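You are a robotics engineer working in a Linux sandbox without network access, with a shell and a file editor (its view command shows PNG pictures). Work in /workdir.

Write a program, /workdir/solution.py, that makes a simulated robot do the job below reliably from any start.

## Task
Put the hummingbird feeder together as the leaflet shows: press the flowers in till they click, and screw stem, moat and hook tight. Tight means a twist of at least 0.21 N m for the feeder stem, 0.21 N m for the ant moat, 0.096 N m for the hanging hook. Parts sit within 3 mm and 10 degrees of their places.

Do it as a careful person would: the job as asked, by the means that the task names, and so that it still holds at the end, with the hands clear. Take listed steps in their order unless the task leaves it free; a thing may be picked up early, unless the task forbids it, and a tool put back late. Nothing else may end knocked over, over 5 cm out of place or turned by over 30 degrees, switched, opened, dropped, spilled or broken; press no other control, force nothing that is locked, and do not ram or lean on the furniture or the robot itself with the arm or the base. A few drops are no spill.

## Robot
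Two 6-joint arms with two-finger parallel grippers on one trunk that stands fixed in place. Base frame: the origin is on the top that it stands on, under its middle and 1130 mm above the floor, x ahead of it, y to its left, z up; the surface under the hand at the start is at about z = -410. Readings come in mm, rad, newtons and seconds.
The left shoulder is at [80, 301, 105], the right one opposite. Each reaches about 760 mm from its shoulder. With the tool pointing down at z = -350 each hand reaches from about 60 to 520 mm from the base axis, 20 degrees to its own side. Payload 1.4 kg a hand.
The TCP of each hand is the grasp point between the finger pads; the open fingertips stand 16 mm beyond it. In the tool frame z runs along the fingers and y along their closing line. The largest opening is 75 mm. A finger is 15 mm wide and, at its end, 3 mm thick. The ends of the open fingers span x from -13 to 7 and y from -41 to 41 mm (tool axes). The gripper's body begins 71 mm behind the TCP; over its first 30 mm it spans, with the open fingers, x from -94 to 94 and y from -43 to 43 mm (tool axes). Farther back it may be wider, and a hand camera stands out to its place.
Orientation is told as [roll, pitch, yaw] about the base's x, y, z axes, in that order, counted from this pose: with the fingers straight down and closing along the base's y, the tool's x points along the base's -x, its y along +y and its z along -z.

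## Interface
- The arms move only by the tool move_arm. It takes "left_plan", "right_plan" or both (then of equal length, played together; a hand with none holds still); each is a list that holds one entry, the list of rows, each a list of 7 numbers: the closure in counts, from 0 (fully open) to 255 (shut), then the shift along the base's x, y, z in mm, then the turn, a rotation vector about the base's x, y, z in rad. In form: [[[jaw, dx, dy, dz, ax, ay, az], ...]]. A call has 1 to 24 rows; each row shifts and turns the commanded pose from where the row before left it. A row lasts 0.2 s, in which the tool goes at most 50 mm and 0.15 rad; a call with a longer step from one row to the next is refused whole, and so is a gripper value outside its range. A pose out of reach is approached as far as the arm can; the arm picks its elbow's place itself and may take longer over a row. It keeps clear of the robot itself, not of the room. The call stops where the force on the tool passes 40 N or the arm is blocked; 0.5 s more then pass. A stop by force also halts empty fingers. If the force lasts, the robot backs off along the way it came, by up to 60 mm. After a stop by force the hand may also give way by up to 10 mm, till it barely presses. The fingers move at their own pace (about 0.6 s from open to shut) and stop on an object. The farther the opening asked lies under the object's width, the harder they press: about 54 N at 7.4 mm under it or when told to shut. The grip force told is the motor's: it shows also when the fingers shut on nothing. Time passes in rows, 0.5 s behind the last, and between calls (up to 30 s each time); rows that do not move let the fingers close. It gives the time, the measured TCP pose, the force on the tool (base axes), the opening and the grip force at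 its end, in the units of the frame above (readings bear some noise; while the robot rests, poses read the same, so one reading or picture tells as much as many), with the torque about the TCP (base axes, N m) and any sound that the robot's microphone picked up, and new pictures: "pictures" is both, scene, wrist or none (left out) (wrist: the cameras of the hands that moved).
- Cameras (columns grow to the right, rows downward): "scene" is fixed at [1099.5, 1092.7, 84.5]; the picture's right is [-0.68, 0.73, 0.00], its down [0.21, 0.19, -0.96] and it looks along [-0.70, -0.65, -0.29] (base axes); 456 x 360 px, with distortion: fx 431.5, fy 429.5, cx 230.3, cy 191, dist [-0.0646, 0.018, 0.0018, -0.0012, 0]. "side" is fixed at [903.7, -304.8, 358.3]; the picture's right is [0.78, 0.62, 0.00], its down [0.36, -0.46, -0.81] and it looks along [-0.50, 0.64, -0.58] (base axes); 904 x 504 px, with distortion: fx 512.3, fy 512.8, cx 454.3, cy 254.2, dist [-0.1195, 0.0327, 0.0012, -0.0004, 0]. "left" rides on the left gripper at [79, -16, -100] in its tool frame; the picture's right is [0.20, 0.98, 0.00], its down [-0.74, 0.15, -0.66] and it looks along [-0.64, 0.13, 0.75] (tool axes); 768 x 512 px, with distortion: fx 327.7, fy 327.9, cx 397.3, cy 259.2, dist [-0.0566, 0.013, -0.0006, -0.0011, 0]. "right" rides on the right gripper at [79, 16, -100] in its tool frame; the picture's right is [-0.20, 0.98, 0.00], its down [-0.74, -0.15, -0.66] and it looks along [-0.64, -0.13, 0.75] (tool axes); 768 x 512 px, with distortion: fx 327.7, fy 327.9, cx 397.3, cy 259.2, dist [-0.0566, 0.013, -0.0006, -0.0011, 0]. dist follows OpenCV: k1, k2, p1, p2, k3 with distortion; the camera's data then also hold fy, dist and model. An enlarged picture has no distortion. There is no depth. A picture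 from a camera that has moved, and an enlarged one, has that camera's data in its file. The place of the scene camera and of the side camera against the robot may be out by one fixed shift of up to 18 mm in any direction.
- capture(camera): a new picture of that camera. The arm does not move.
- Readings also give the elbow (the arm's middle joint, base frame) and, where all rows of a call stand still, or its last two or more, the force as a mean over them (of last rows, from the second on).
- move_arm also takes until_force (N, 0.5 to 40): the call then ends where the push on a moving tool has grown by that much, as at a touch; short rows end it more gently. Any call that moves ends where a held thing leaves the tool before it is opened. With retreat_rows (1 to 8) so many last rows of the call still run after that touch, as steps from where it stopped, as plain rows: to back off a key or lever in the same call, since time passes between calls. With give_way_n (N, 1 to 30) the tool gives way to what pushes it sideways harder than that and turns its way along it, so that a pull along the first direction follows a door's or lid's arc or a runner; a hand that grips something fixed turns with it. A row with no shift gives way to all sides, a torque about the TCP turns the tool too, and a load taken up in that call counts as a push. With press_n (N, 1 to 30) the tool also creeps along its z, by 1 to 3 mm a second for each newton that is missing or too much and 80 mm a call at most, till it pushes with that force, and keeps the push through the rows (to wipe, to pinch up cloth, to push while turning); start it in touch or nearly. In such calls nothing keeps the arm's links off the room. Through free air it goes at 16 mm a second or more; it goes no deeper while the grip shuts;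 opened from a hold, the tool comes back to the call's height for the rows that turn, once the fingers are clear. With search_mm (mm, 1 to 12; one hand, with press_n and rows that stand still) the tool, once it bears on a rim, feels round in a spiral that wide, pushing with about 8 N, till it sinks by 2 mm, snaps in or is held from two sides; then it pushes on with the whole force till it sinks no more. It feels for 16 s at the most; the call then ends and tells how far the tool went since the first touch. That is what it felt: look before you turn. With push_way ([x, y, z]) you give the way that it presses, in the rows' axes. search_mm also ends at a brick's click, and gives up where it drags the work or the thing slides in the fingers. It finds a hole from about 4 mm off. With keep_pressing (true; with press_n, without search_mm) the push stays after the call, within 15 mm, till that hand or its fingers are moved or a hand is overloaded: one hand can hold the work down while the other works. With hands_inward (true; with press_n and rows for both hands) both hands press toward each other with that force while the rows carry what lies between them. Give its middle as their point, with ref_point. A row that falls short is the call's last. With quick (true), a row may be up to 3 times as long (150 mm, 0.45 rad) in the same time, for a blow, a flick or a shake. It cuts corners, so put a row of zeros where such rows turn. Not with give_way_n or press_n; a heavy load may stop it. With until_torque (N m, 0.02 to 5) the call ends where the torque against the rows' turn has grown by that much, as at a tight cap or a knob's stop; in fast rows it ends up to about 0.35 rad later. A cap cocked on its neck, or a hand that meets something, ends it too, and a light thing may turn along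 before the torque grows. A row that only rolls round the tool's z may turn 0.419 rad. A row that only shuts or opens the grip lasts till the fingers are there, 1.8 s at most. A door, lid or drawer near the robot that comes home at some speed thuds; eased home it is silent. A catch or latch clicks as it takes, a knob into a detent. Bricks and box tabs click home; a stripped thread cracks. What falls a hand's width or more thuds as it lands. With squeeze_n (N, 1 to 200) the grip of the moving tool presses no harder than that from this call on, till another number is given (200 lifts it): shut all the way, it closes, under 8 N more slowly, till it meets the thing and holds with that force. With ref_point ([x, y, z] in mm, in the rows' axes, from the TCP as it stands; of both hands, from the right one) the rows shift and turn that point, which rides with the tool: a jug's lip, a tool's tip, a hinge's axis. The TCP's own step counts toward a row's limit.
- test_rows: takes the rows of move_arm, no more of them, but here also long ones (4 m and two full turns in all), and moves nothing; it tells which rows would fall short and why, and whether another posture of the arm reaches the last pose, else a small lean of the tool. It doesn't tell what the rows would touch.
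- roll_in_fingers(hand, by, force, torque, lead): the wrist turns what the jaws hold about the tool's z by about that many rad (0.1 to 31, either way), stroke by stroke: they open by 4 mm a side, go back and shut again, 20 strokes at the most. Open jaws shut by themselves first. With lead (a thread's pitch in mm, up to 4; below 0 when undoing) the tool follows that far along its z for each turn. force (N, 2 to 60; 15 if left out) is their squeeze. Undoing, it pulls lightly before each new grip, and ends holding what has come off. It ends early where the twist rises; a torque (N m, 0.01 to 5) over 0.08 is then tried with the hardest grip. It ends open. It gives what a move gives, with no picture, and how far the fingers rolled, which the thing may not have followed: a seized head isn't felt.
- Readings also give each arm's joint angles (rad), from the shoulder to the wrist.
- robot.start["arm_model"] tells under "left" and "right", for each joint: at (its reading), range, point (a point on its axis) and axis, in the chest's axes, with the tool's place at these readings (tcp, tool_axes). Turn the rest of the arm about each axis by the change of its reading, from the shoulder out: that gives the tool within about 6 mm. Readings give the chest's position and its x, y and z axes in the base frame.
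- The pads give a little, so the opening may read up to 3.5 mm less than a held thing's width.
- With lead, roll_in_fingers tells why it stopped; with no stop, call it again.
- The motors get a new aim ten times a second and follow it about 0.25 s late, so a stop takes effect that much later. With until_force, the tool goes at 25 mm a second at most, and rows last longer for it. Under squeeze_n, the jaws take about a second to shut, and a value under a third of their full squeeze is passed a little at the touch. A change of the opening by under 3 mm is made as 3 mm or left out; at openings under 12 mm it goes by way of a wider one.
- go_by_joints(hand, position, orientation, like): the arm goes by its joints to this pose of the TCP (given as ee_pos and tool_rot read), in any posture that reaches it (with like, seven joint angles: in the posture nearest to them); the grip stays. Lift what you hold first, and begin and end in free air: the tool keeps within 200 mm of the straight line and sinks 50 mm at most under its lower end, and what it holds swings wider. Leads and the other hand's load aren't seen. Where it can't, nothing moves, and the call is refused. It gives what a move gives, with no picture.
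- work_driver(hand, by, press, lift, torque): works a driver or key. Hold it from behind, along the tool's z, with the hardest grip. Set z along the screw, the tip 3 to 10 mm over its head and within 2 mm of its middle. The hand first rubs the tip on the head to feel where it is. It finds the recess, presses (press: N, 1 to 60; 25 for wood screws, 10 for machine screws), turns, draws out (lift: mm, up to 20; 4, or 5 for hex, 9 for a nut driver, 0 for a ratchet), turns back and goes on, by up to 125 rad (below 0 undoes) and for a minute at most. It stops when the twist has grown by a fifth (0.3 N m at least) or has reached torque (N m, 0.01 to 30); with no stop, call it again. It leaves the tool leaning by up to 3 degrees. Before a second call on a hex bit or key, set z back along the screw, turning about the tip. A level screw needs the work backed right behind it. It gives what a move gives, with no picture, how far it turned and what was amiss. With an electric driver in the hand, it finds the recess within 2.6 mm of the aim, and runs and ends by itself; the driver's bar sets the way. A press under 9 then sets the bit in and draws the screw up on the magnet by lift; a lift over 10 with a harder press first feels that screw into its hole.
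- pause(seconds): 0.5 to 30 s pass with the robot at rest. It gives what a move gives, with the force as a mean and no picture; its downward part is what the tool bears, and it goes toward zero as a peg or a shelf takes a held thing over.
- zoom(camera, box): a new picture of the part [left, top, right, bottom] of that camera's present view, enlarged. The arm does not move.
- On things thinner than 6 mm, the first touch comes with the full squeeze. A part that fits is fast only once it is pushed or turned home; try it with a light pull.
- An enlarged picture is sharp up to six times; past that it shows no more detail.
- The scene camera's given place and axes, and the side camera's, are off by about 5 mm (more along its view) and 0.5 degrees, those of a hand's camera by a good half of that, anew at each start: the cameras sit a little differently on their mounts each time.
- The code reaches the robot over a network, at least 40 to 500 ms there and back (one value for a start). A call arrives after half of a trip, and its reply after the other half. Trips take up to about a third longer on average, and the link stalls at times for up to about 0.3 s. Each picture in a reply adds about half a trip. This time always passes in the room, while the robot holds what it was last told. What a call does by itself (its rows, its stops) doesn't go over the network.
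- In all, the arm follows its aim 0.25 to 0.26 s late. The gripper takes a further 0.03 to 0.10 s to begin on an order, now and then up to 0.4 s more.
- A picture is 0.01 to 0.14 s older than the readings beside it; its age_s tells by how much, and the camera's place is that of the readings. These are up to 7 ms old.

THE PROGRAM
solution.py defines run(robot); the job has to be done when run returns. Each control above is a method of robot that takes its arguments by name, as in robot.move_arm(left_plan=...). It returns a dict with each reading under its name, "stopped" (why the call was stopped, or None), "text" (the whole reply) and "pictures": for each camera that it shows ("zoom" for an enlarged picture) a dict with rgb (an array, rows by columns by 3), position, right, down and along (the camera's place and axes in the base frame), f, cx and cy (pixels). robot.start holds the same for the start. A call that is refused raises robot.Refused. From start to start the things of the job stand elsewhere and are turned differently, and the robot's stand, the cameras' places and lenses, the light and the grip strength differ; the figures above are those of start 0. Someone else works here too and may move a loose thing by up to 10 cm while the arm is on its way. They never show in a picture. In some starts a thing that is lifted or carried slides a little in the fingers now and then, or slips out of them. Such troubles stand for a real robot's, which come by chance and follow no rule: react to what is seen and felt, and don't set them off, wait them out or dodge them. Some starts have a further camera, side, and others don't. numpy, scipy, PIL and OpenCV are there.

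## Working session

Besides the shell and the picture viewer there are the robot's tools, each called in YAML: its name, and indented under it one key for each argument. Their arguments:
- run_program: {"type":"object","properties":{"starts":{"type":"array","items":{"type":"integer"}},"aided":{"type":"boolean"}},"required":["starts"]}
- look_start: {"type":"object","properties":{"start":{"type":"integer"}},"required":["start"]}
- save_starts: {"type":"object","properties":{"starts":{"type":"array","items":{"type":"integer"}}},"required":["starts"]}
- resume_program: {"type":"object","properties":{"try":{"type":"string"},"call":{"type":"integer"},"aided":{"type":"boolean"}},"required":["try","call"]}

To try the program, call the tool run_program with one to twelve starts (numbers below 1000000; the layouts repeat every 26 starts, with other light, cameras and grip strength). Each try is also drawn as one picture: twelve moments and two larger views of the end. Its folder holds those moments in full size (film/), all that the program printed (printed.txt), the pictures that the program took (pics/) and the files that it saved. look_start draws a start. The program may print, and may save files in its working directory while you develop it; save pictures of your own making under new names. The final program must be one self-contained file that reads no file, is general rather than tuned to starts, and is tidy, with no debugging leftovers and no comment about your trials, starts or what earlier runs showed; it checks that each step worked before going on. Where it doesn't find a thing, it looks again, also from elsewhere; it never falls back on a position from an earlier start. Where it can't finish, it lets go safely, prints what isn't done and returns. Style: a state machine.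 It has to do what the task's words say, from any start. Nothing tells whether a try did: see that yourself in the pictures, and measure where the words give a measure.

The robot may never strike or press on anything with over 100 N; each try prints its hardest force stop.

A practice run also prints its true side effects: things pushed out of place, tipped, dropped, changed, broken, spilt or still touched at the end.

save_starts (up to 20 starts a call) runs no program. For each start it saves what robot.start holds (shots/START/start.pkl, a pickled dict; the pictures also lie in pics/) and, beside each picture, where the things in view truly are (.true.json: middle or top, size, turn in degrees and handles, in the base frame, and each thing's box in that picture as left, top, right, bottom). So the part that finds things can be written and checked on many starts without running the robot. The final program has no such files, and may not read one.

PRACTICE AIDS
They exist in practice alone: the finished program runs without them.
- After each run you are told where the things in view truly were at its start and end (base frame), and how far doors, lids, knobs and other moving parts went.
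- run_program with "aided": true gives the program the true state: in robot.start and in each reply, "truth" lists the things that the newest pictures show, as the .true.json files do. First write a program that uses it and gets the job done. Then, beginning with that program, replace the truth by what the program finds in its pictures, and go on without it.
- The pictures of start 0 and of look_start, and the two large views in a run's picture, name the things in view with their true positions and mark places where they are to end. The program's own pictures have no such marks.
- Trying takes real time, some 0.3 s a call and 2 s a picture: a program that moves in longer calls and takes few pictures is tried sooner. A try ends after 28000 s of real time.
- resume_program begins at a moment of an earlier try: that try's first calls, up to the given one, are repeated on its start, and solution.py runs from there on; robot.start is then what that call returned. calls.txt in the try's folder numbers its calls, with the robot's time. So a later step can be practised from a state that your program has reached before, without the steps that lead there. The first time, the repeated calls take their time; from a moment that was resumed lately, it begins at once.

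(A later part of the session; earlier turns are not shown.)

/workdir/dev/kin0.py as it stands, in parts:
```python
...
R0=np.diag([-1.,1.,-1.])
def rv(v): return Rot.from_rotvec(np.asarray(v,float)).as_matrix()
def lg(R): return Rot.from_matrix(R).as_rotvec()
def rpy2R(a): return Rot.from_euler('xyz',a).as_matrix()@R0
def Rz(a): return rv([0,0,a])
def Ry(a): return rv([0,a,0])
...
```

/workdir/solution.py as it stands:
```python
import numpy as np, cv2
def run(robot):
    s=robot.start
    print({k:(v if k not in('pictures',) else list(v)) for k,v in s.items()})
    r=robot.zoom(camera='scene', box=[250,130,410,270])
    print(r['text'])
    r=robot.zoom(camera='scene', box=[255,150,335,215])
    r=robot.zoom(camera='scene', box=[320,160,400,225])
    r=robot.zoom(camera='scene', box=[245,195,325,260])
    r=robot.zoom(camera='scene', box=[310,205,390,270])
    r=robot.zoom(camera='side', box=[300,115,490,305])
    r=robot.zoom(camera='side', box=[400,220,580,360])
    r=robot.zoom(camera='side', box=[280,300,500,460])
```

```bash
cd /workdir/dev; cat > exlib.py <<'E'
np.set_printoptions(precision=2,suppress=True,linewidth=170)
class Arm:
    def __init__(s,robot,hand):
        s.r=robot;s.h=hand;s.last=robot.start
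        s.p,s.R=s.read();s.jaw=0
    def read(s,r=None):
        r=r or s.last
        return np.array(r[s.h+'_ee_pos']),rpy2R(r[s.h+'_tool_rot'])
    def rows(s,rows,**k):
        r=s.r.move_arm(**{s.h+'_plan':[[[float(v) for v in w] for w in rows]]},**k)
        for w in rows:
            s.p=s.p+np.array(w[1:4]);s.R=rv(w[4:7])@s.R
        s.last=r; s.show(); return r
    def show(s,tag=''):
        r=s.last;p,R=s.read()
        print(tag,f"t{r['t']:.1f}",s.h[0],'cmd',s.p,'err',p-s.p,np.degrees(lg(R@s.R.T)),'F',r[s.h+'_ft_force'],'T',r[s.h+'_ft_torque'],'w',r[s.h+'_grip_width'],r[s.h+'_grasp_force'],r['stopped'] or '')
    def go(s,p,R=None,step=40,hold=0,**k):
        R=s.R if R is None else R
        d=np.array(p,float)-s.p;a=lg(R@s.R.T)
        n=max(1,int(np.ceil(max(np.linalg.norm(d)/step,np.linalg.norm(a)/0.14))))
        rows=[[s.jaw,*(d/n),*(a/n)]]*n+[[s.jaw,0,0,0,0,0,0]]*hold
        while len(rows)>24:
            s.rows(rows[:24]);rows=rows[24:]
        return s.rows(rows,**k)
LOG=[]
def keep(tag,r):
    LOG.append((tag,r))
def dump():
    for t,r in LOG:
        for k,v in r.get('pictures',{}).items():
            if isinstance(v.get('rgb'),np.ndarray): v['rgb']=cv2.imencode('.png',v['rgb'][:,:,::-1])[1].tobytes()
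    pickle.dump(LOG,open('log.pkl','wb'))
def T(robot,name):
    return [np.array(t['centre']) for t in robot.start['truth'] if name in t['name']]
def pose(p,yaw=0,tilt=0):
    az=np.arctan2(p[1]-300,p[0]-60)
    return Rz(az)@Ry(-np.radians(tilt))@Rz(np.radians(yaw))@R0
E
cat > ex1.py <<'E'
def run(robot):
    L=Arm(robot,'left'); keep('start',robot.start)
    r=L.go([380,320,50]); print(r['text']); print(r.keys())
    for p,yaw,tilt in [([400,320,-100],0,0),([400,320,-200],0,0),([400,320,-270],0,0),([400,320,-270],45,0),([400,320,-270],90,0),([400,320,-270],-45,0),([400,320,-270],-90,0),
          ([400,320,-270],0,0),([400,320,-270],0,20),([400,320,-270],0,-15),([420,520,-280],0,0),([420,520,-280],60,0),([400,620,-280],0,15),([400,320,-270],0,0),([400,130,-280],0,0),([440,60,-280],0,15),([400,320,-270],0,0)]:
        r=L.go(p,pose(p,yaw,tilt),pictures='wrist'); keep(f'v',r)
    print('small steps')
    for ax in range(3):
        for d in [1,1,1,1,1,1,-1,-1,-1,-1,-1,-1,-1,-1,-1,-1,1,1,1,1]:
            p=L.p.copy();p[ax]+=d;L.go(p)
    r=robot.pause(seconds=2);L.last=r;L.show()
    r=robot.capture(camera='side');keep('side',r)
    r=robot.zoom(camera='side',box=[300,100,650,400]);keep('z',r); print({k:v for k,v in r['pictures']['zoom'].items() if k!='rgb'}, r.keys(), r['text'])
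    r=robot.zoom(camera='left',box=[284,150,512,302]);keep('z',r); print({k:v for k,v in r['pictures']['zoom'].items() if k!='rgb'}, r['pictures']['zoom']['rgb'].shape)
    dump()
E
cat > mk.sh <<'E'
#!/bin/bash
cd /workdir/dev; cat "$@" > ../solution.py
E
chmod +x mk.sh; ./mk.sh kin0.py exlib.py ex1.py
```

```text
(no output)
```

run_program:
  starts: [0]
  aided: true

```text
start 0: the program ran to its end; ended at 93 s after 82 calls; force stops 0; side effects: none; picture: runs/004_start0/film.png
truly, at the start (base frame, mm): nectar dish middle [343.0, 367.0, -379.0], turned 89.0 degrees; perch ring middle [258.0, 118.0, -404.0], turned 116.0 degrees; insect guard middle [495.0, 176.0, -402.0], turned 92.0 degrees; feeder cover middle [308.0, 529.0, -398.0], turned 86.0 degrees; sun shade middle [368.0, 720.0, -393.0], turned 60.0 degrees; flower port middle [476.0, 516.0, -394.0], turned 97.0 degrees; flower port middle [471.0, 552.0, -394.0], turned 97.0 degrees; flower port middle [466.0, 587.0, -394.0], turned 97.0 degrees; flower port middle [436.0, 511.0, -394.0], turned 97.0 degrees; flower port middle [431.0, 546.0, -394.0], turned 97.0 degrees; flower port middle [427.0, 582.0, -394.0], turned 97.0 degrees; feeder stem middle [470.0, 305.0, -361.0], turned 86.0 degrees; ant moat middle [458.0, 17.0, -390.0], turned 87.0 degrees; hanging hook middle [521.0, 389.0, -381.0], turned 82.0 degrees
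truly, at the end (base frame, mm): nectar dish middle [343.0, 367.0, -379.0], turned 89.0 degrees; perch ring middle [258.0, 118.0, -404.0], turned 116.0 degrees; insect guard middle [495.0, 176.0, -402.0], turned 92.0 degrees; feeder cover middle [308.0, 529.0, -398.0], turned 86.0 degrees; sun shade middle [368.0, 720.0, -393.0], turned 60.0 degrees; flower port middle [476.0, 516.0, -394.0], turned 97.0 degrees; flower port middle [471.0, 552.0, -394.0], turned 97.0 degrees; flower port middle [466.0, 587.0, -394.0], turned 97.0 degrees; flower port middle [436.0, 511.0, -394.0], turned 97.0 degrees; flower port middle [431.0, 546.0, -394.0], turned 97.0 degrees; flower port middle [427.0, 582.0, -394.0], turned 97.0 degrees; feeder stem middle [470.0, 305.0, -361.0], turned 86.0 degrees; ant moat middle [458.0, 17.0, -390.0], turned 87.0 degrees; hanging hook middle [521.0, 389.0, -381.0], turned 82.0 degrees; flower holder middle [451.0, 549.0, -403.0], turned 97.0 degrees; leaflet middle [101.0, 489.0, -277.0], turned 87.0 degrees
 133.5  -0.7] [ 0.94 15.16 16.14] F [1.8, 0.2, -1.4] T [0.0, 0.01, -0.04] w 75.0 0.0 
 t78.6 l cmd [ 400.  320. -266.] err [-43.1 133.6   0.3] [ 0.94 15.16 16.14] F [-0.2, 0.4, -0.6] T [0.02, -0.01, 0.03] w 75.0 0.1 
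 t79.4 l cmd [ 400.  320. -267.] err [-43.2 133.6   1.1] [ 0.94 15.16 16.14] F [-0.2, -0.8, 0.2] T [-0.02, 0.02, 0.01] w 75.0 0.1 
 t80.3 l cmd [ 400.  320. -268.] err [-43.2 133.6   2.1] [ 0.94 15.16 16.14] F [-0.8, -0.7, 0.5] T [-0.01, -0.02, 0.0] w 75.0 0.1 
 t81.2 l cmd [ 400.  320. -269.] err [-42.3 133.6   3.2] [ 0.96 15.05 16.14] F [-1.0, -0.3, -0.7] T [-0.02, 0.03, 0.0] w 75.0 0.1 
 t82.1 l cmd [ 400.  320. -270.] err [-42.2 133.5   4.2] [ 0.96 15.05 16.14] F [-1.0, -0.3, 0.3] T [-0.01, 0.03, 0.0] w 75.0 0.0 
 t83.0 l cmd [ 400.  320. -271.] err [-41.2 134.1   5.2] [ 1.02 14.82 16.09] F [-1.0, -0.7, 1.5] T [0.03, -0.02, 0.02] w 75.0 0.0 
 t83.8 l cmd [ 400.  320. -272.] err [-41.2 134.2   6.1] [ 1.02 14.82 16.09] F [-1.2, -0.8, 0.2] T [0.0, 0.02, 0.03] w 75.0 0.1 
 t84.7 l cmd [ 400.  320. -273.] err [-41.2 134.3   7.1] [ 1.02 14.82 16.09] F [-0.7, -0.1, 0.2] T [0.0, 0.01, 0.04] w 75.0 0.1 
 t85.6 l cmd [ 400.  320. -274.] err [-40.1 135.    7.7] [ 1.13 14.79 16.14] F [-2.4, -0.8, 1.2] T [0.01, -0.03, 0.0] w 75.0 0.1 
 t86.5 l cmd [ 400.  320. -273.] err [-39.8 134.8   6.8] [ 1.16 14.68 16.15] F [-0.7, -0.2, 0.2] T [0.0, -0.02, 0.01] w 75.0 0.0 
 t87.3 l cmd [ 400.  320. -272.] err [-39.7 134.7   5.9] [ 1.16 14.68 16.15] F [-0.9, -0.3, 0.8] T [0.03, -0.01, 0.01] w 75.0 0.0 
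 t88.2 l cmd [ 400.  320. -271.] err [-39.8 135.1   4.9] [ 1.16 14.68 16.15] F [-0.1, 0.1, 0.1] T [0.01, 0.01, -0.01] w 75.0 0.1 
 t89.1 l cmd [ 400.  320. -270.] err [-39.7 134.9   4. ] [ 1.16 14.68 16.15] F [1.0, -0.4, -0.1] T [-0.01, 0.01, -0.01] w 75.0 0.1 
 t91.8 l cmd [ 400.  320. -270.] err [-39.7 134.9   3.9] [ 1.16 14.68 16.15] F [0.4, 0.7, -0.2] T [0.04, -0.01, 0.03] w 75.0 0.1 
{'position': array([ 903.7, -304.8,  358.3]), 'right': array([0.78, 0.62, 0.  ]), 'down': array([ 0.36, -0.46, -0.81]), 'along': array([-0.5 ,  0.64, -0.58]), 'f': 841.7, 'cx': 415.8, 'cy': 260.8, 'age_s': 0.068} dict_keys(['stopped', 'text', '1.64 times; it has an f, cx and cy of its own', 'truth', 'pictures']) 1.64 times; it has an f, cx and cy of its own
{'position': array([ 319.1,  414. , -150. ]), 'right': array([-0.51,  0.85,  0.12]), 'down': array([0.79, 0.4 , 0.46]), 'along': array([ 0.35,  0.33, -0.88]), 'f': 1090.6, 'cx': 380.9, 'cy': 368.0, 'age_s': 0.039} (512, 768, 3)
```

```bash
cd /workdir; ls runs/002*; cut -c1-170 runs/002*/printed.txt
```

```text
ls: cannot access 'runs/002*': No such file or directory
cut: 'runs/002*/printed.txt': No such file or directory
```

```bash
cd /workdir; ls runs/004*; cut -c1-190 runs/004*/printed.txt | head -70; cat runs/004*/pics/08*zoom.json
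```

```text
calls.txt
film
film.png
log.pkl
pics
printed.txt
solution.py
 t1.4 l cmd [380. 320.  50.] err [-3.8 -2.4  0.9] [-0.    0.29  0.11] F [-2.8, -0.3, 0.1] T [0.0, 0.01, 0.03] w 75.0 0.0 
t: 1.4
left_ee_pos: [376.2, 317.6, 50.9]
left_tool_rot: [-0.005, 0.009, 0.002]
left_ft_force: [-2.8, -0.3, 0.1]
left_ft_torque: [0.0, 0.01, 0.03]
left_grip_width: 75.0
left_grasp_force: 0.0
left_joint angles: [-0.051, 0.379, 0.0, 1.67, 1.101, 1.567, -0.049]
left_elbow: [177.1, 306.0, 350.0]
right_ee_pos: [265.8, 53.4, 111.6]
right_tool_rot: [-0.012, 0.012, 0.014]
right_ft_force: [-0.5, -0.2, -0.3]
right_ft_torque: [0.01, 0.01, 0.0]
right_grip_width: 75.0
right_grasp_force: 0.1
right_joint angles: [0.956, 0.695, 0.0, 0.942, 1.522, 1.569, 0.942]
right_elbow: [169.0, -146.0, 308.0]
left joints allow a turn about the tool's z of: [2.094, -2.094]
chest position: [-0.1, 0.0, 104.8]
chest axes: [[1.0, 0.0, 0.0], [0.0, 1.0, 0.0], [0.0, 0.0, 1.0]]
dict_keys(['stopped', 'text', 't', 'left_ee_pos', 'left_tool_rot', 'left_ft_force', 'left_ft_torque', 'left_grip_width', 'left_grasp_force', 'left_joint angles', 'left_elbow', 'right_ee_pos'
 t2.9 l cmd [ 400.  320. -100.] err [ 4.  -1.7  6. ] [-0.14 -0.7  -0.67] F [-0.6, -0.4, 0.6] T [-0.01, 0.02, 0.0] w 75.0 0.0 
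 t4.3 l cmd [ 400.  320. -200.] err [-1.9 -2.   4.6] [-0.24  0.27 -0.67] F [-2.5, -0.3, 1.3] T [-0.02, 0.04, -0.01] w 75.0 0.0 
 t5.5 l cmd [ 400.  320. -270.] err [-1.4 -1.6  5. ] [-0.24  0.16 -0.56] F [-1.3, -0.1, 1.9] T [0.0, 0.0, -0.04] w 75.0 0.1 
 t7.4 l cmd [ 400.  320. -270.] err [-1.3 -1.8 -0.9] [-0.06  0.36 -0.87] F [1.0, 0.0, -1.5] T [0.0, 0.01, -0.01] w 75.0 0.1 
 t9.4 l cmd [ 400.  320. -270.] err [-4.6 -2.3 -4.5] [-0.04  0.8  -0.78] F [1.5, 0.6, -1.5] T [0.0, 0.03, 0.02] w 75.0 0.0 
 t13.6 l cmd [ 400.  320. -270.] err [-0.5  1.5 -1.4] [-0.06  0.28  0.9 ] F [0.5, 0.6, -0.3] T [-0.02, 0.0, 0.05] w 75.0 0.1 
 t15.6 l cmd [ 400.  320. -270.] err [-5.2  2.  -4.2] [0.03 1.21 1.03] F [1.1, 0.0, -0.1] T [-0.02, 0.01, 0.03] w 75.0 0.1 
 t18.7 l cmd [ 400.  320. -270.] err [ 1.7 -1.6  3. ] [ 0.02 -0.4  -0.85] F [-0.9, 0.1, 1.2] T [0.04, 0.0, -0.03] w 75.0 0.1 
 t20.2 l cmd [ 400.  320. -270.] err [-3.1 -1.1 -4.3] [-0.11  0.97 -0.52] F [0.5, 0.2, -0.3] T [0.01, 0.06, -0.02] w 75.0 0.1 
 t22.0 l cmd [ 400.  320. -270.] err [ 3.2 -0.8  3.3] [ 0.06 -1.02 -0.27] F [-2.4, -0.6, 2.3] T [-0.01, -0.02, -0.02] w 75.0 0.1 
 t24.2 l cmd [ 420.  520. -280.] err [ 2.3 -0.1  3.5] [ 0.49 -0.04 -0.66] F [-0.4, -0.1, -0.3] T [-0.01, 0.03, -0.01] w 75.0 0.1 
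 t26.6 l cmd [ 420.  520. -280.] err [-2.5 -4.9 -5.6] [-0.42  1.02 -0.68] F [1.0, 0.8, -2.5] T [-0.04, 0.02, 0.0] w 75.0 0.0 
 t29.0 l cmd [ 400.  620. -280.] err [-3.7 -6.1 -6.7] [-0.5   0.93  0.18] F [-0.1, -0.4, 1.0] T [-0.02, 0.01, -0.01] w 75.0 0.0 
 t31.4 l cmd [ 400.  320. -270.] err [-7.7  1.2 -3.8] [-0.04  0.69  0.13] F [-0.9, -0.3, 0.7] T [0.04, -0.01, -0.06] w 75.0 0.1 
 t33.0 l cmd [ 400.  130. -280.] err [ 3.  65.3  6.9] [-0.66 -0.91 10.58] F [-0.7, 1.0, 2.3] T [-0.03, -0.01, 0.03] w 75.0 0.1 
 t34.0 l cmd [ 440.   60. -280.] err [-36.9 135.1   6. ] [ 5.58 12.98 16.06] F [-1.1, 0.9, -0.1] T [0.0, -0.02, 0.0] w 75.0 0.1 
 t36.1 l cmd [ 400.  320. -270.] err [-34.7 133.6   6.7] [ 1.38 14.01 15.94] F [-1.8, -0.6, 1.0] T [-0.02, -0.06, 0.06] w 75.0 0.1 
small steps
 t37.1 l cmd [ 401.  320. -270.] err [-35.3 135.1   6.6] [ 1.39 14.14 16.16] F [-1.5, -1.8, 2.1] T [0.01, -0.02, -0.01] w 75.0 0.1 
 t38.0 l cmd [ 402.  320. -270.] err [-36.2 135.1   6.6] [ 1.39 14.14 16.16] F [-1.4, -0.3, 0.5] T [-0.04, -0.03, 0.03] w 75.0 0.2 
 t38.9 l cmd [ 403.  320. -270.] err [-36.6 135.4   6.1] [ 1.39 14.14 16.16] F [-0.6, 0.1, 2.3] T [0.0, -0.01, 0.02] w 75.0 0.1 
 t39.8 l cmd [ 404.  320. -270.] err [-36.4 135.4   5.8] [ 1.34 14.13 16.05] F [-2.3, -1.3, 1.3] T [-0.03, -0.03, 0.04] w 75.0 0.1 
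 t40.6 l cmd [ 405.  320. -270.] err [-36.4 135.7   6.3] [ 1.34 14.13 16.05] F [-1.1, -0.5, 1.0] T [0.01, -0.02, 0.01] w 75.0 0.2 
 t41.5 l cmd [ 406.  320. -270.] err [-36.5 135.8   5.9] [ 1.34 14.13 16.05] F [-0.7, -1.2, 1.8] T [0.01, -0.02, 0.01] w 75.0 0.1 
 t42.4 l cmd [ 405.  320. -270.] err [-35.4 135.9   6. ] [ 1.34 14.13 16.05] F [-0.7, 1.1, 0.0] T [0.02, 0.0, 0.01] w 75.0 0.1 
 t43.3 l cmd [ 404.  320. -270.] err [-34.7 136.3   6. ] [ 1.34 14.13 16.05] F [0.7, -0.2, -0.3] T [-0.01, -0.01, 0.07] w 75.0 0.0 
 t44.2 l cmd [ 403.  320. -270.] err [-35.1 135.7   5.9] [ 1.3  14.3  16.16] F [1.7, 0.8, -1.0] T [-0.01, 0.02, 0.03] w 75.0 0.0 
 t45.1 l cmd [ 402.  320. -270.] err [-38.4 134.8   4.4] [ 1.13 14.79 16.14] F [2.2, 0.1, -1.5] T [0.0, 0.06, -0.02] w 75.0 0.0 
 t46.0 l cmd [ 401.  320. -270.] err [-39.1 133.9   4. ] [ 1.04 14.95 16.14] F [0.2, 0.2, -0.9] T [-0.02, -0.03, -0.03] w 75.0 0.0 
 t46.9 l cmd [ 400.  320. -270.] err [-39.6 133.3   3.3] [ 1.02 15.06 16.13] F [-0.2, 0.2, -0.1] T [-0.01, 0.01, 0.04] w 75.0 0.0 
 t47.8 l cmd [ 399.  320. -270.] err [-40.6 132.7   2.4] [ 0.99 15.17 16.13] F [1.5, -0.7, -0.9] T [0.02, 0.0, -0.06] w 75.0 0.1 
 t48.7 l cmd [ 398.  320. -270.] err [-41.  132.5   1.7] [ 0.93 15.22 16.13] F [1.5, 0.7, -2.2] T [-0.02, 0.0, 0.01] w 75.0 0.0 
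 t49.5 l cmd [ 397.  320. -270.] err [-43.1 131.6   0.7] [ 0.85 15.55 16.12] F [1.5, 0.3, -1.4] T [-0.02, 0.04, 0.04] w 75.0 0.1 
 t50.4 l cmd [ 396.  320. -270.] err [-43.5 130.9  -0. ] [ 0.83 15.67 16.11] F [1.6, 0.5, -1.2] T [-0.02, 0.04, 0.03] w 75.0 0.0 
 t51.3 l cmd [ 397.  320. -270.] err [-44.7 130.9  -0.1] [ 0.83 15.67 16.11] F [-0.6, -0.8, -0.4] T [-0.02, -0.02, 0.01] w 75.0 0.0 
 t52.2 l cmd [ 398.  320. -270.] err [-45.4 130.8  -0. ] [ 0.83 15.67 16.11] F [0.6, 0.0, -0.5] T [-0.01, 0.03, 0.0] w 75.0 0.0 
 t53.1 l cmd [ 399.  320. -270.] err [-44.7 131.8   0.1] [ 0.9  15.33 16.13] F [-0.7, -1.8, -0.1] T [-0.03, -0.01, 0.03] w 75.0 0.1 
 t54.0 l cmd [ 400.  320. -270.] err [-42.8 132.    0.9] [ 0.95 15.16 16.02] F [-1.7, -0.9, 1.5] T [-0.03, 0.03, 0.04] w 75.0 0.0 
 t54.9 l cmd [ 400.  321. -270.] err [-42.3 132.6   1.4] [ 1.09 14.96 16.19] F [0.2, -0.1, -0.1] T [-0.03, -0.01, 0.04] w 75.0 0.0 
 t55.7 l cmd [ 400.  322. -270.] err [-42.  132.    1.5] [ 1.1  14.96 16.07] F [-0.1, 0.2, 0.0] T [0.04, -0.02, 0.03] w 75.0 0.0 
 t56.6 l cmd [ 400.  323. -270.] err [-40.3 132.3   2.1] [ 1.13 14.79 16.2 ] F [-0.5, -0.1, 0.4] T [-0.01, -0.03, 0.02] w 75.0 0.0 
 t57.5 l cmd [ 400.  324. -270.] err [-40.3 131.3   2.1] [ 1.13 14.79 16.2 ] F [-0.8, -0.1, 0.0] T [0.02, 0.0, 0.01] w 75.0 0.0 
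 t58.4 l cmd [ 400.  325. -270.] err [-39.6 131.3   2.3] [ 1.04 14.66 16.22] F [-0.9, -1.1, -0.1] T [0.0, -0.04, -0.01] w 75.0 0.0 
 t59.2 l cmd [ 400.  326. -270.] err [-39.2 132.3   2.9] [ 1.06 14.54 16.22] F [-1.0, -1.2, 0.6] T [0.0, -0.02, 0.01] w 75.0 0.0 
 t60.1 l cmd [ 400.  325. -270.] err [-39.  133.1   2.9] [ 1.07 14.54 16.16] F [-0.5, -0.8, 0.5] T [0.01, -0.03, 0.02] w 75.0 0.1 
 t61.0 l cmd [ 400.  324. -270.] err [-38.9 134.    2.9] [ 1.07 14.54 16.16] F [-0.1, 0.1, -0.9] T [-0.02, -0.03, 0.0] w 75.0 0.0 
 t61.9 l cmd [ 400.  323. -270.] err [-38.8 134.8   3. ] [ 1.07 14.54 16.16] F [0.8, 0.3, -0.5] T [-0.01, -0.01, -0.02] w 75.0 0.1 
 t62.8 l cmd [ 400.  322. -270.] err [-38.7 135.2   2.9] [ 1.07 14.6  16.05] F [0.9, 0.5, -0.9] T [0.0, -0.03, 0.04] w 75.0 0.0 cat: 'runs/004*/pics/08*zoom.json': No such file or directory
```

View /workdir/runs/004_start0/film.png

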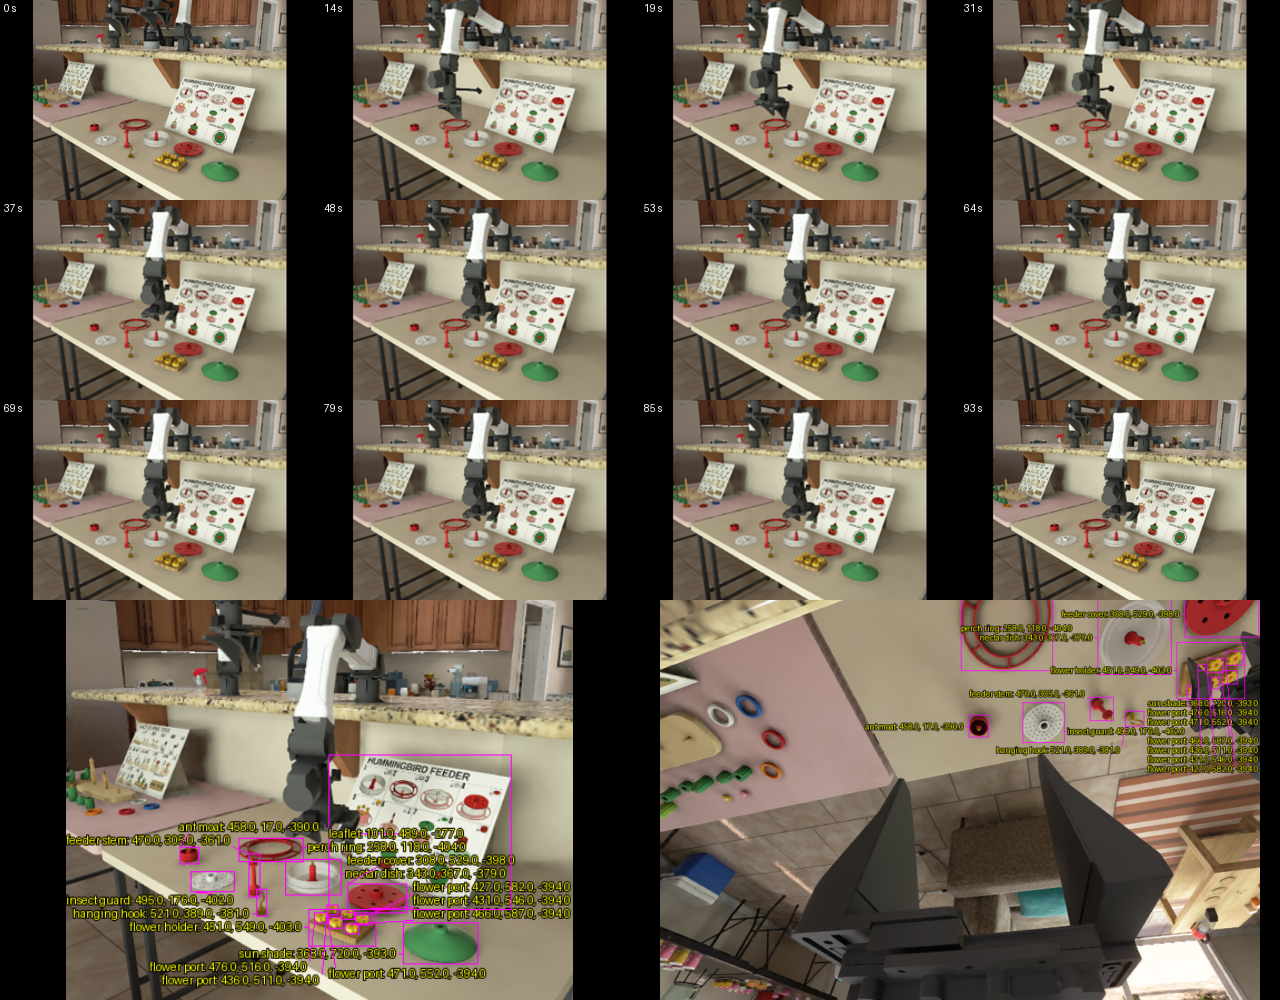

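```bash
cd /workdir; cat > /tmp/c.py <<'E'
import pickle
L=pickle.load(open('/workdir/runs/004_start0/log.pkl','rb'))
for i in (15,16): print('\n'.join(l for l in L[i][1]['text'].split('\n') if not l.startswith(('right_','chest'))))
print(L[3][1]['pictures']['left'].keys(), {k:v for k,v in L[3][1]['pictures']['left'].items() if k!='rgb'})
E
python3 /tmp/c.py; ls runs/004_start0/pics | grep png | tr '\n' ' '; cat runs/004_start0/pics/*zoom.json
```

```text
t: 33.0
left_ee_pos: [403.0, 195.3, -273.1]
left_tool_rot: [-0.005, -0.019, -0.279]
left_ft_force: [-0.7, 1.0, 2.3]
left_ft_torque: [-0.03, -0.01, 0.03]
left_grip_width: 75.0
left_grasp_force: 0.1
left_joint angles: [0.291, 1.26, 0.0, 1.595, 0.267, 1.566, 0.012]
left_elbow: [320.0, 222.0, 186.1]
left hand out of reach, approached as far as the arm can: row 4 (row 4: the arm would meet the other arm; short by 29.0 mm and 0.07 rad)
left joints allow a turn about the tool's z of: [0.0, -2.094]
t: 34.0
left_ee_pos: [403.1, 195.1, -274.0]
left_tool_rot: [-0.004, -0.016, -0.281]
left_ft_force: [-1.1, 0.9, -0.1]
left_ft_torque: [0.0, -0.02, 0.0]
left_grip_width: 75.0
left_grasp_force: 0.1
left_joint angles: [0.293, 1.264, 0.0, 1.588, 0.272, 1.567, 0.012]
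left_elbow: [320.0, 221.0, 185.1]
left hand out of reach, approached as far as the arm can: row 1 (row 1: the arm would meet the other arm; short by 25.0 mm and 0.087 rad)
left joints allow a turn about the tool's z of: [0.0, -2.094]
dict_keys(['position', 'right', 'down', 'along', 'f', 'cx', 'cy', 'fy', 'dist', 'model', 'age_s', 'rgb']) {'position': array([ 321. ,  297.5, -163.8]), 'right': array([-0.252 ,  0.9678, -0.0031]), 'down': array([0.7326, 0.1928, 0.6529]), 'along': array([ 0.6325,  0.1622, -0.7575]), 'f': 327.7, 'cx': 397.3, 'cy': 259.2, 'fy': 327.9, 'dist': array([-0.0566,  0.013 , -0.0006, -0.0011,  0.    ]), 'model': 'radial', 'age_s': 0.032}
000_left.png 000_right.png 000_scene.png 000_side.png 002_left.png 003_left.png 004_left.png 006_left.png 007_left.png 008_left.png 010_left.png 011_left.png 013_left.png 014_left.png 015_left.png 017_left.png 018_left.png 019_left.png 021_left.png 022_left.png 023_left.png 096_side.png 097_zoom.png 098_zoom.png {"position": [903.7, -304.8, 358.3], "right": [0.7844, 0.6202, 0.0], "down": [0.3604, -0.4558, -0.8138], "along": [-0.5048, 0.6384, -0.5811], "f": 841.7, "cx": 415.8, "cy": 260.8, "age_s": 0.068}{"position": [319.1, 414.0, -150.0], "right": [-0.5062, 0.8545, 0.1165], "down": [0.7881, 0.4035, 0.4649], "along": [0.3503, 0.3271, -0.8777], "f": 1090.6, "cx": 380.9, "cy": 368.0, "age_s": 0.039}
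```

View /workdir/runs/004_start0/pics/004_left.png

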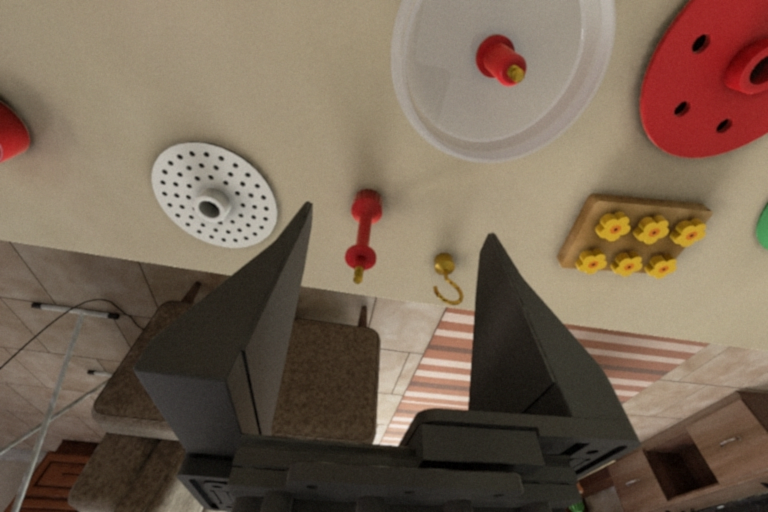

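View /workdir/runs/004_start0/pics/015_left.png

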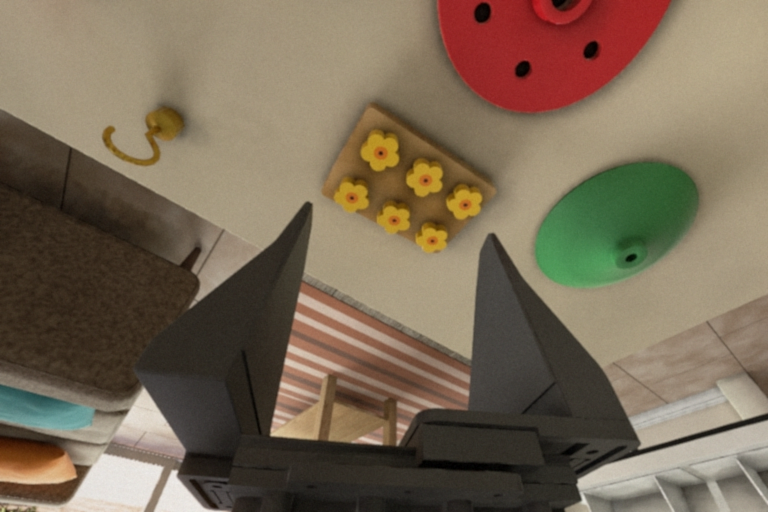

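View /workdir/runs/004_start0/pics/097_zoom.png

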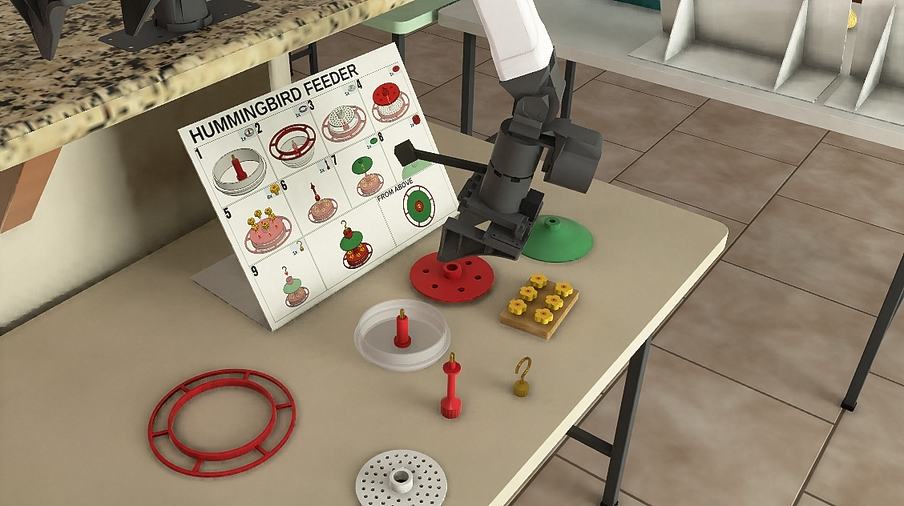

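```bash
cd /workdir/dev; cat >> exlib.py <<'E'
def proj(c,P):
    P=np.atleast_2d(P)-c['position']
    X=np.stack([P@c['right'],P@c['down'],P@c['along']],1)
    x,y=X[:,0]/X[:,2],X[:,1]/X[:,2]
    if 'dist' in c:
        k1,k2,p1,p2,k3=c['dist'];r2=x*x+y*y;g=1+k1*r2+k2*r2*r2
        x,y=x*g+2*p1*x*y+p2*(r2+2*x*x),y*g+p1*(r2+2*y*y)+2*p2*x*y
    return np.stack([c['f']*x+c['cx'],c.get('fy',c['f'])*y+c['cy']],1),X[:,2]
def zoom_at(robot,cam,c,P,size,tag):
    uv,z=proj(c,P);h,w=c['rgb'].shape[:2]
    hh=max(h/12,size/2*c['f']/z[0]);ww=hh*w/h
    u=np.clip(uv[0,0],ww,w-ww);v=np.clip(uv[0,1],hh,h-hh)
    r=robot.zoom(camera=cam,box=[float(u-ww),float(v-hh),float(u+ww),float(v+hh)]);keep(tag,r);return r
E
cat > ex2.py <<'E'
def run(robot):
    L=Arm(robot,'left');Rr=Arm(robot,'right'); S=robot.start
    Rr.go([300,-250,112])
    names=['dish','ring','guard','cover','shade','flower','stem','moat','hook']
    for n in names:
        for cam in ('scene','side'):
            zoom_at(robot,cam,S['pictures'][cam],T(robot,n)[0],150 if n=='ring' else 100,n+'_'+cam)
    for b in ([300,140,400,240],[370,120,470,220],[330,200,430,300],[400,180,500,280]):
        keep('leaf',robot.zoom(camera='side',box=b))
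    L.go([380,320,0])
    for n,sz,dz in (('dish',150,90),('guard',120,60),('ring',200,110),('moat',80,60),('stem',110,100),('hook',80,70),('flower',70,50),('cover',140,70),('shade',140,70)):
        P=T(robot,n)[0]
        rad=np.hypot(P[0]-60,P[1]-300)
        tilt=25 if rad>420 else 0
        R=pose(P,0,tilt)
        p=P-R[:,2]*dz
        L.go([L.p[0],L.p[1],-230]);L.go([p[0],p[1],-230],R)
        r=L.go(p,R,pictures='wrist');c=dict(r['pictures']['left']);keep(n+'_w',r)
        zoom_at(robot,'left',c,P,sz,n+'_wz')
    dump()
E
./mk.sh kin0.py exlib.py ex2.py
```

```text
(no output)
```

run_program:
  starts: [0]
  aided: true

```text
start 0: the program ran to its end; ended at 50 s after 60 calls; force stops 0; side effects: none; picture: runs/005_start0/film.png
truly, at the start (base frame, mm): nectar dish middle [343.0, 367.0, -379.0], turned 89.0 degrees; perch ring middle [258.0, 118.0, -404.0], turned 116.0 degrees; insect guard middle [495.0, 176.0, -402.0], turned 92.0 degrees; feeder cover middle [308.0, 529.0, -398.0], turned 86.0 degrees; sun shade middle [368.0, 720.0, -393.0], turned 60.0 degrees; flower port middle [476.0, 516.0, -394.0], turned 97.0 degrees; flower port middle [471.0, 552.0, -394.0], turned 97.0 degrees; flower port middle [466.0, 587.0, -394.0], turned 97.0 degrees; flower port middle [436.0, 511.0, -394.0], turned 97.0 degrees; flower port middle [431.0, 546.0, -394.0], turned 97.0 degrees; flower port middle [427.0, 582.0, -394.0], turned 97.0 degrees; feeder stem middle [470.0, 305.0, -361.0], turned 86.0 degrees; ant moat middle [458.0, 17.0, -390.0], turned 87.0 degrees; hanging hook middle [521.0, 389.0, -381.0], turned 82.0 degrees
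truly, at the end (base frame, mm): nectar dish middle [343.0, 367.0, -379.0], turned 89.0 degrees; perch ring middle [258.0, 118.0, -404.0], turned 116.0 degrees; insect guard middle [495.0, 176.0, -402.0], turned 92.0 degrees; feeder cover middle [308.0, 529.0, -398.0], turned 86.0 degrees; sun shade middle [368.0, 720.0, -393.0], turned 60.0 degrees; flower port middle [476.0, 516.0, -394.0], turned 97.0 degrees; flower port middle [471.0, 552.0, -394.0], turned 97.0 degrees; flower port middle [466.0, 587.0, -394.0], turned 97.0 degrees; flower port middle [436.0, 511.0, -394.0], turned 97.0 degrees; flower port middle [431.0, 546.0, -394.0], turned 97.0 degrees; flower port middle [427.0, 582.0, -394.0], turned 97.0 degrees; feeder stem middle [470.0, 305.0, -361.0], turned 86.0 degrees; ant moat middle [458.0, 17.0, -390.0], turned 87.0 degrees; hanging hook middle [521.0, 389.0, -381.0], turned 82.0 degrees; flower holder middle [451.0, 549.0, -403.0], turned 97.0 degrees; leaflet middle [101.0, 489.0, -277.0], turned 87.0 degrees
cmd [ 258.  118. -294.] err [1.  0.3 4.9] [0.08 0.08 0.08] F [-0.8, -0.2, 1.8] T [0.03, 0.01, 0.01] w 75.0 0.0 
 t24.3 l cmd [ 258.  118. -230.] err [ 2.   0.9 -3.5] [-0.08 -0.08  0.08] F [1.5, -0.5, -1.6] T [0.01, -0.05, 0.01] w 75.0 0.2 
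 t26.1 l cmd [ 437.33   31.69 -230.  ] err [-0.43  0.01  4.  ] [ 0.24  0.06 -0.49] F [0.0, 0.7, 0.3] T [0.0, -0.01, -0.05] w 75.0 0.0 
 t27.4 l cmd [ 437.33   31.69 -335.62] err [-1.13 -1.09  4.62] [ 0.35  0.13 -0.41] F [-2.7, -0.2, 1.1] T [0.01, 0.0, 0.0] w 75.0 0.1 
 t29.0 l cmd [ 437.33   31.69 -230.  ] err [ 2.27 -3.49 -4.8 ] [-0.16 -0.49 -0.49] F [0.9, -1.2, -2.0] T [0.03, -0.04, -0.01] w 75.0 0.1 
 t31.1 l cmd [ 470.  305. -230.] err [ 2.7 -3.2  4. ] [-0.17 -0.52 -0.18] F [-2.8, -0.3, 0.4] T [-0.04, -0.02, 0.01] w 75.0 0.1 
 t32.0 l cmd [ 470.  305. -261.] err [ 0.1 -1.7  3.7] [-0.12  0.17 -0.01] F [-2.2, 0.1, 1.6] T [0.0, 0.01, 0.0] w 75.0 0.1 
 t33.2 l cmd [ 470.  305. -230.] err [-1.2 -1.5 -7.5] [-0.12  0.4  -0.01] F [1.5, -0.2, -1.7] T [0.0, 0.01, 0.01] w 75.0 0.0 
 t34.7 l cmd [ 491.95  383.39 -230.  ] err [-2.35 -4.39 -6.  ] [-0.03  1.   -0.43] F [1.8, 1.0, -2.8] T [0.01, 0.03, -0.01] w 75.0 0.1 
 t36.0 l cmd [ 491.95  383.39 -317.56] err [-1.05 -2.99  3.86] [ 0.1   0.33 -0.37] F [-1.0, -0.4, 1.8] T [-0.01, 0.03, -0.02] w 75.0 0.1 
 t37.6 l cmd [ 491.95  383.39 -230.  ] err [ 1.85 -2.19 -4.4 ] [ 0.29 -0.39 -0.23] F [2.1, 0.1, -1.8] T [0.03, -0.03, -0.02] w 75.0 0.0 
 t39.1 l cmd [ 457.25  506.26 -230.  ] err [ 0.95 -3.16 -0.6 ] [ 0.24 -0.24 -0.4 ] F [-1.0, -0.9, 0.4] T [0.04, 0.01, 0.03] w 75.0 0.2 
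 t40.4 l cmd [ 457.25  506.26 -348.68] err [ 0.25 -1.96  3.48] [ 0.    0.22 -0.18] F [-1.6, -1.2, 1.9] T [-0.01, 0.02, -0.02] w 75.0 0.1 
 t42.0 l cmd [ 457.25  506.26 -230.  ] err [ 3.05 -0.86 -4.8 ] [ 0.32 -0.39 -0.12] F [1.3, -0.7, -1.5] T [0.03, -0.01, 0.0] w 75.0 0.1 
 t43.5 l cmd [ 308.  529. -230.] err [ 1.7 -1.9 -1.9] [ 0.16 -0.01  0.08] F [0.3, 0.1, -0.7] T [0.03, -0.03, 0.02] w 75.0 0.1 
 t44.8 l cmd [ 308.  529. -328.] err [ 1.4 -0.8  4.7] [0.01 0.16 0.14] F [-1.1, -1.2, 1.8] T [0.0, 0.0, -0.01] w 75.0 0.1 
 t46.5 l cmd [ 308.  529. -230.] err [ 2.4 -0.8 -4.7] [ 0.24 -0.09  0.2 ] F [1.3, 0.6, -1.3] T [0.04, -0.03, 0.01] w 75.0 0.1 
 t48.1 l cmd [ 350.51  696.14 -230.  ] err [ 1.79 -3.64  3.2 ] [-0.34  0.44 -0.45] F [-0.9, -1.9, 1.2] T [-0.03, 0.01, -0.02] w 75.0 0.0 
 t49.4 l cmd [ 350.51  696.14 -329.56] err [ 1.39 -0.94  4.66] [-0.24  0.38 -0.39] F [-1.4, -1.5, 2.0] T [-0.03, 0.06, -0.03] w 75.0 0.1
```

```bash
cd /workdir/dev; cat > tl.py <<'E'
import pickle,cv2,numpy as np,glob
def rundir(n): return glob.glob(f'/workdir/runs/{n:03d}_*')[0]
def load(n):
    L=pickle.load(open(rundir(n)+'/log.pkl','rb'))
    for t,r in L:
        for v in r.get('pictures',{}).values():
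            if isinstance(v['rgb'],bytes): v['rgb']=cv2.imdecode(np.frombuffer(v['rgb'],np.uint8),1)[:,:,::-1].copy()
    return L
def pic(r): return list(r['pictures'].values())[0]
def sheet(ims,name,cols=3,w=None,labels=None):
    w=w or ims[0].shape[1];h=int(round(w*ims[0].shape[0]/ims[0].shape[1]))
    out=[]
    for i,im in enumerate(ims):
        s=min(w/im.shape[1],h/im.shape[0]);im=cv2.resize(np.ascontiguousarray(im[:,:,::-1]),None,fx=s,fy=s,interpolation=cv2.INTER_AREA if s<1 else cv2.INTER_CUBIC)[:h,:w]
        o=np.zeros((h,w,3),np.uint8);o[:im.shape[0],:im.shape[1]]=im
        if labels: cv2.putText(o,str(labels[i]),(4,16),0,0.5,(0,0,0),3);cv2.putText(o,str(labels[i]),(4,16),0,0.5,(0,255,255),1)
        out.append(o)
    while len(out)%cols: out.append(out[0]*0)
    cv2.imwrite('/workdir/pics/'+name+'.png',np.vstack([np.hstack(out[i:i+cols]) for i in range(0,len(out),cols)]))
E
python3 -c "
from tl import *
L=load(5)
for suf,w in (('_scene',456),('_wz',600)):
  S=[(t,pic(r)['rgb']) for t,r in L if t.endswith(suf)]
  sheet([i for t,i in S],'g'+suf,3,w,[t for t,i in S])
S=[pic(r)['rgb'] for t,r in L if t=='leaf'];sheet([i[:,150:750] for i in S],'leaf',2)
"
```

```text
(no output)
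```

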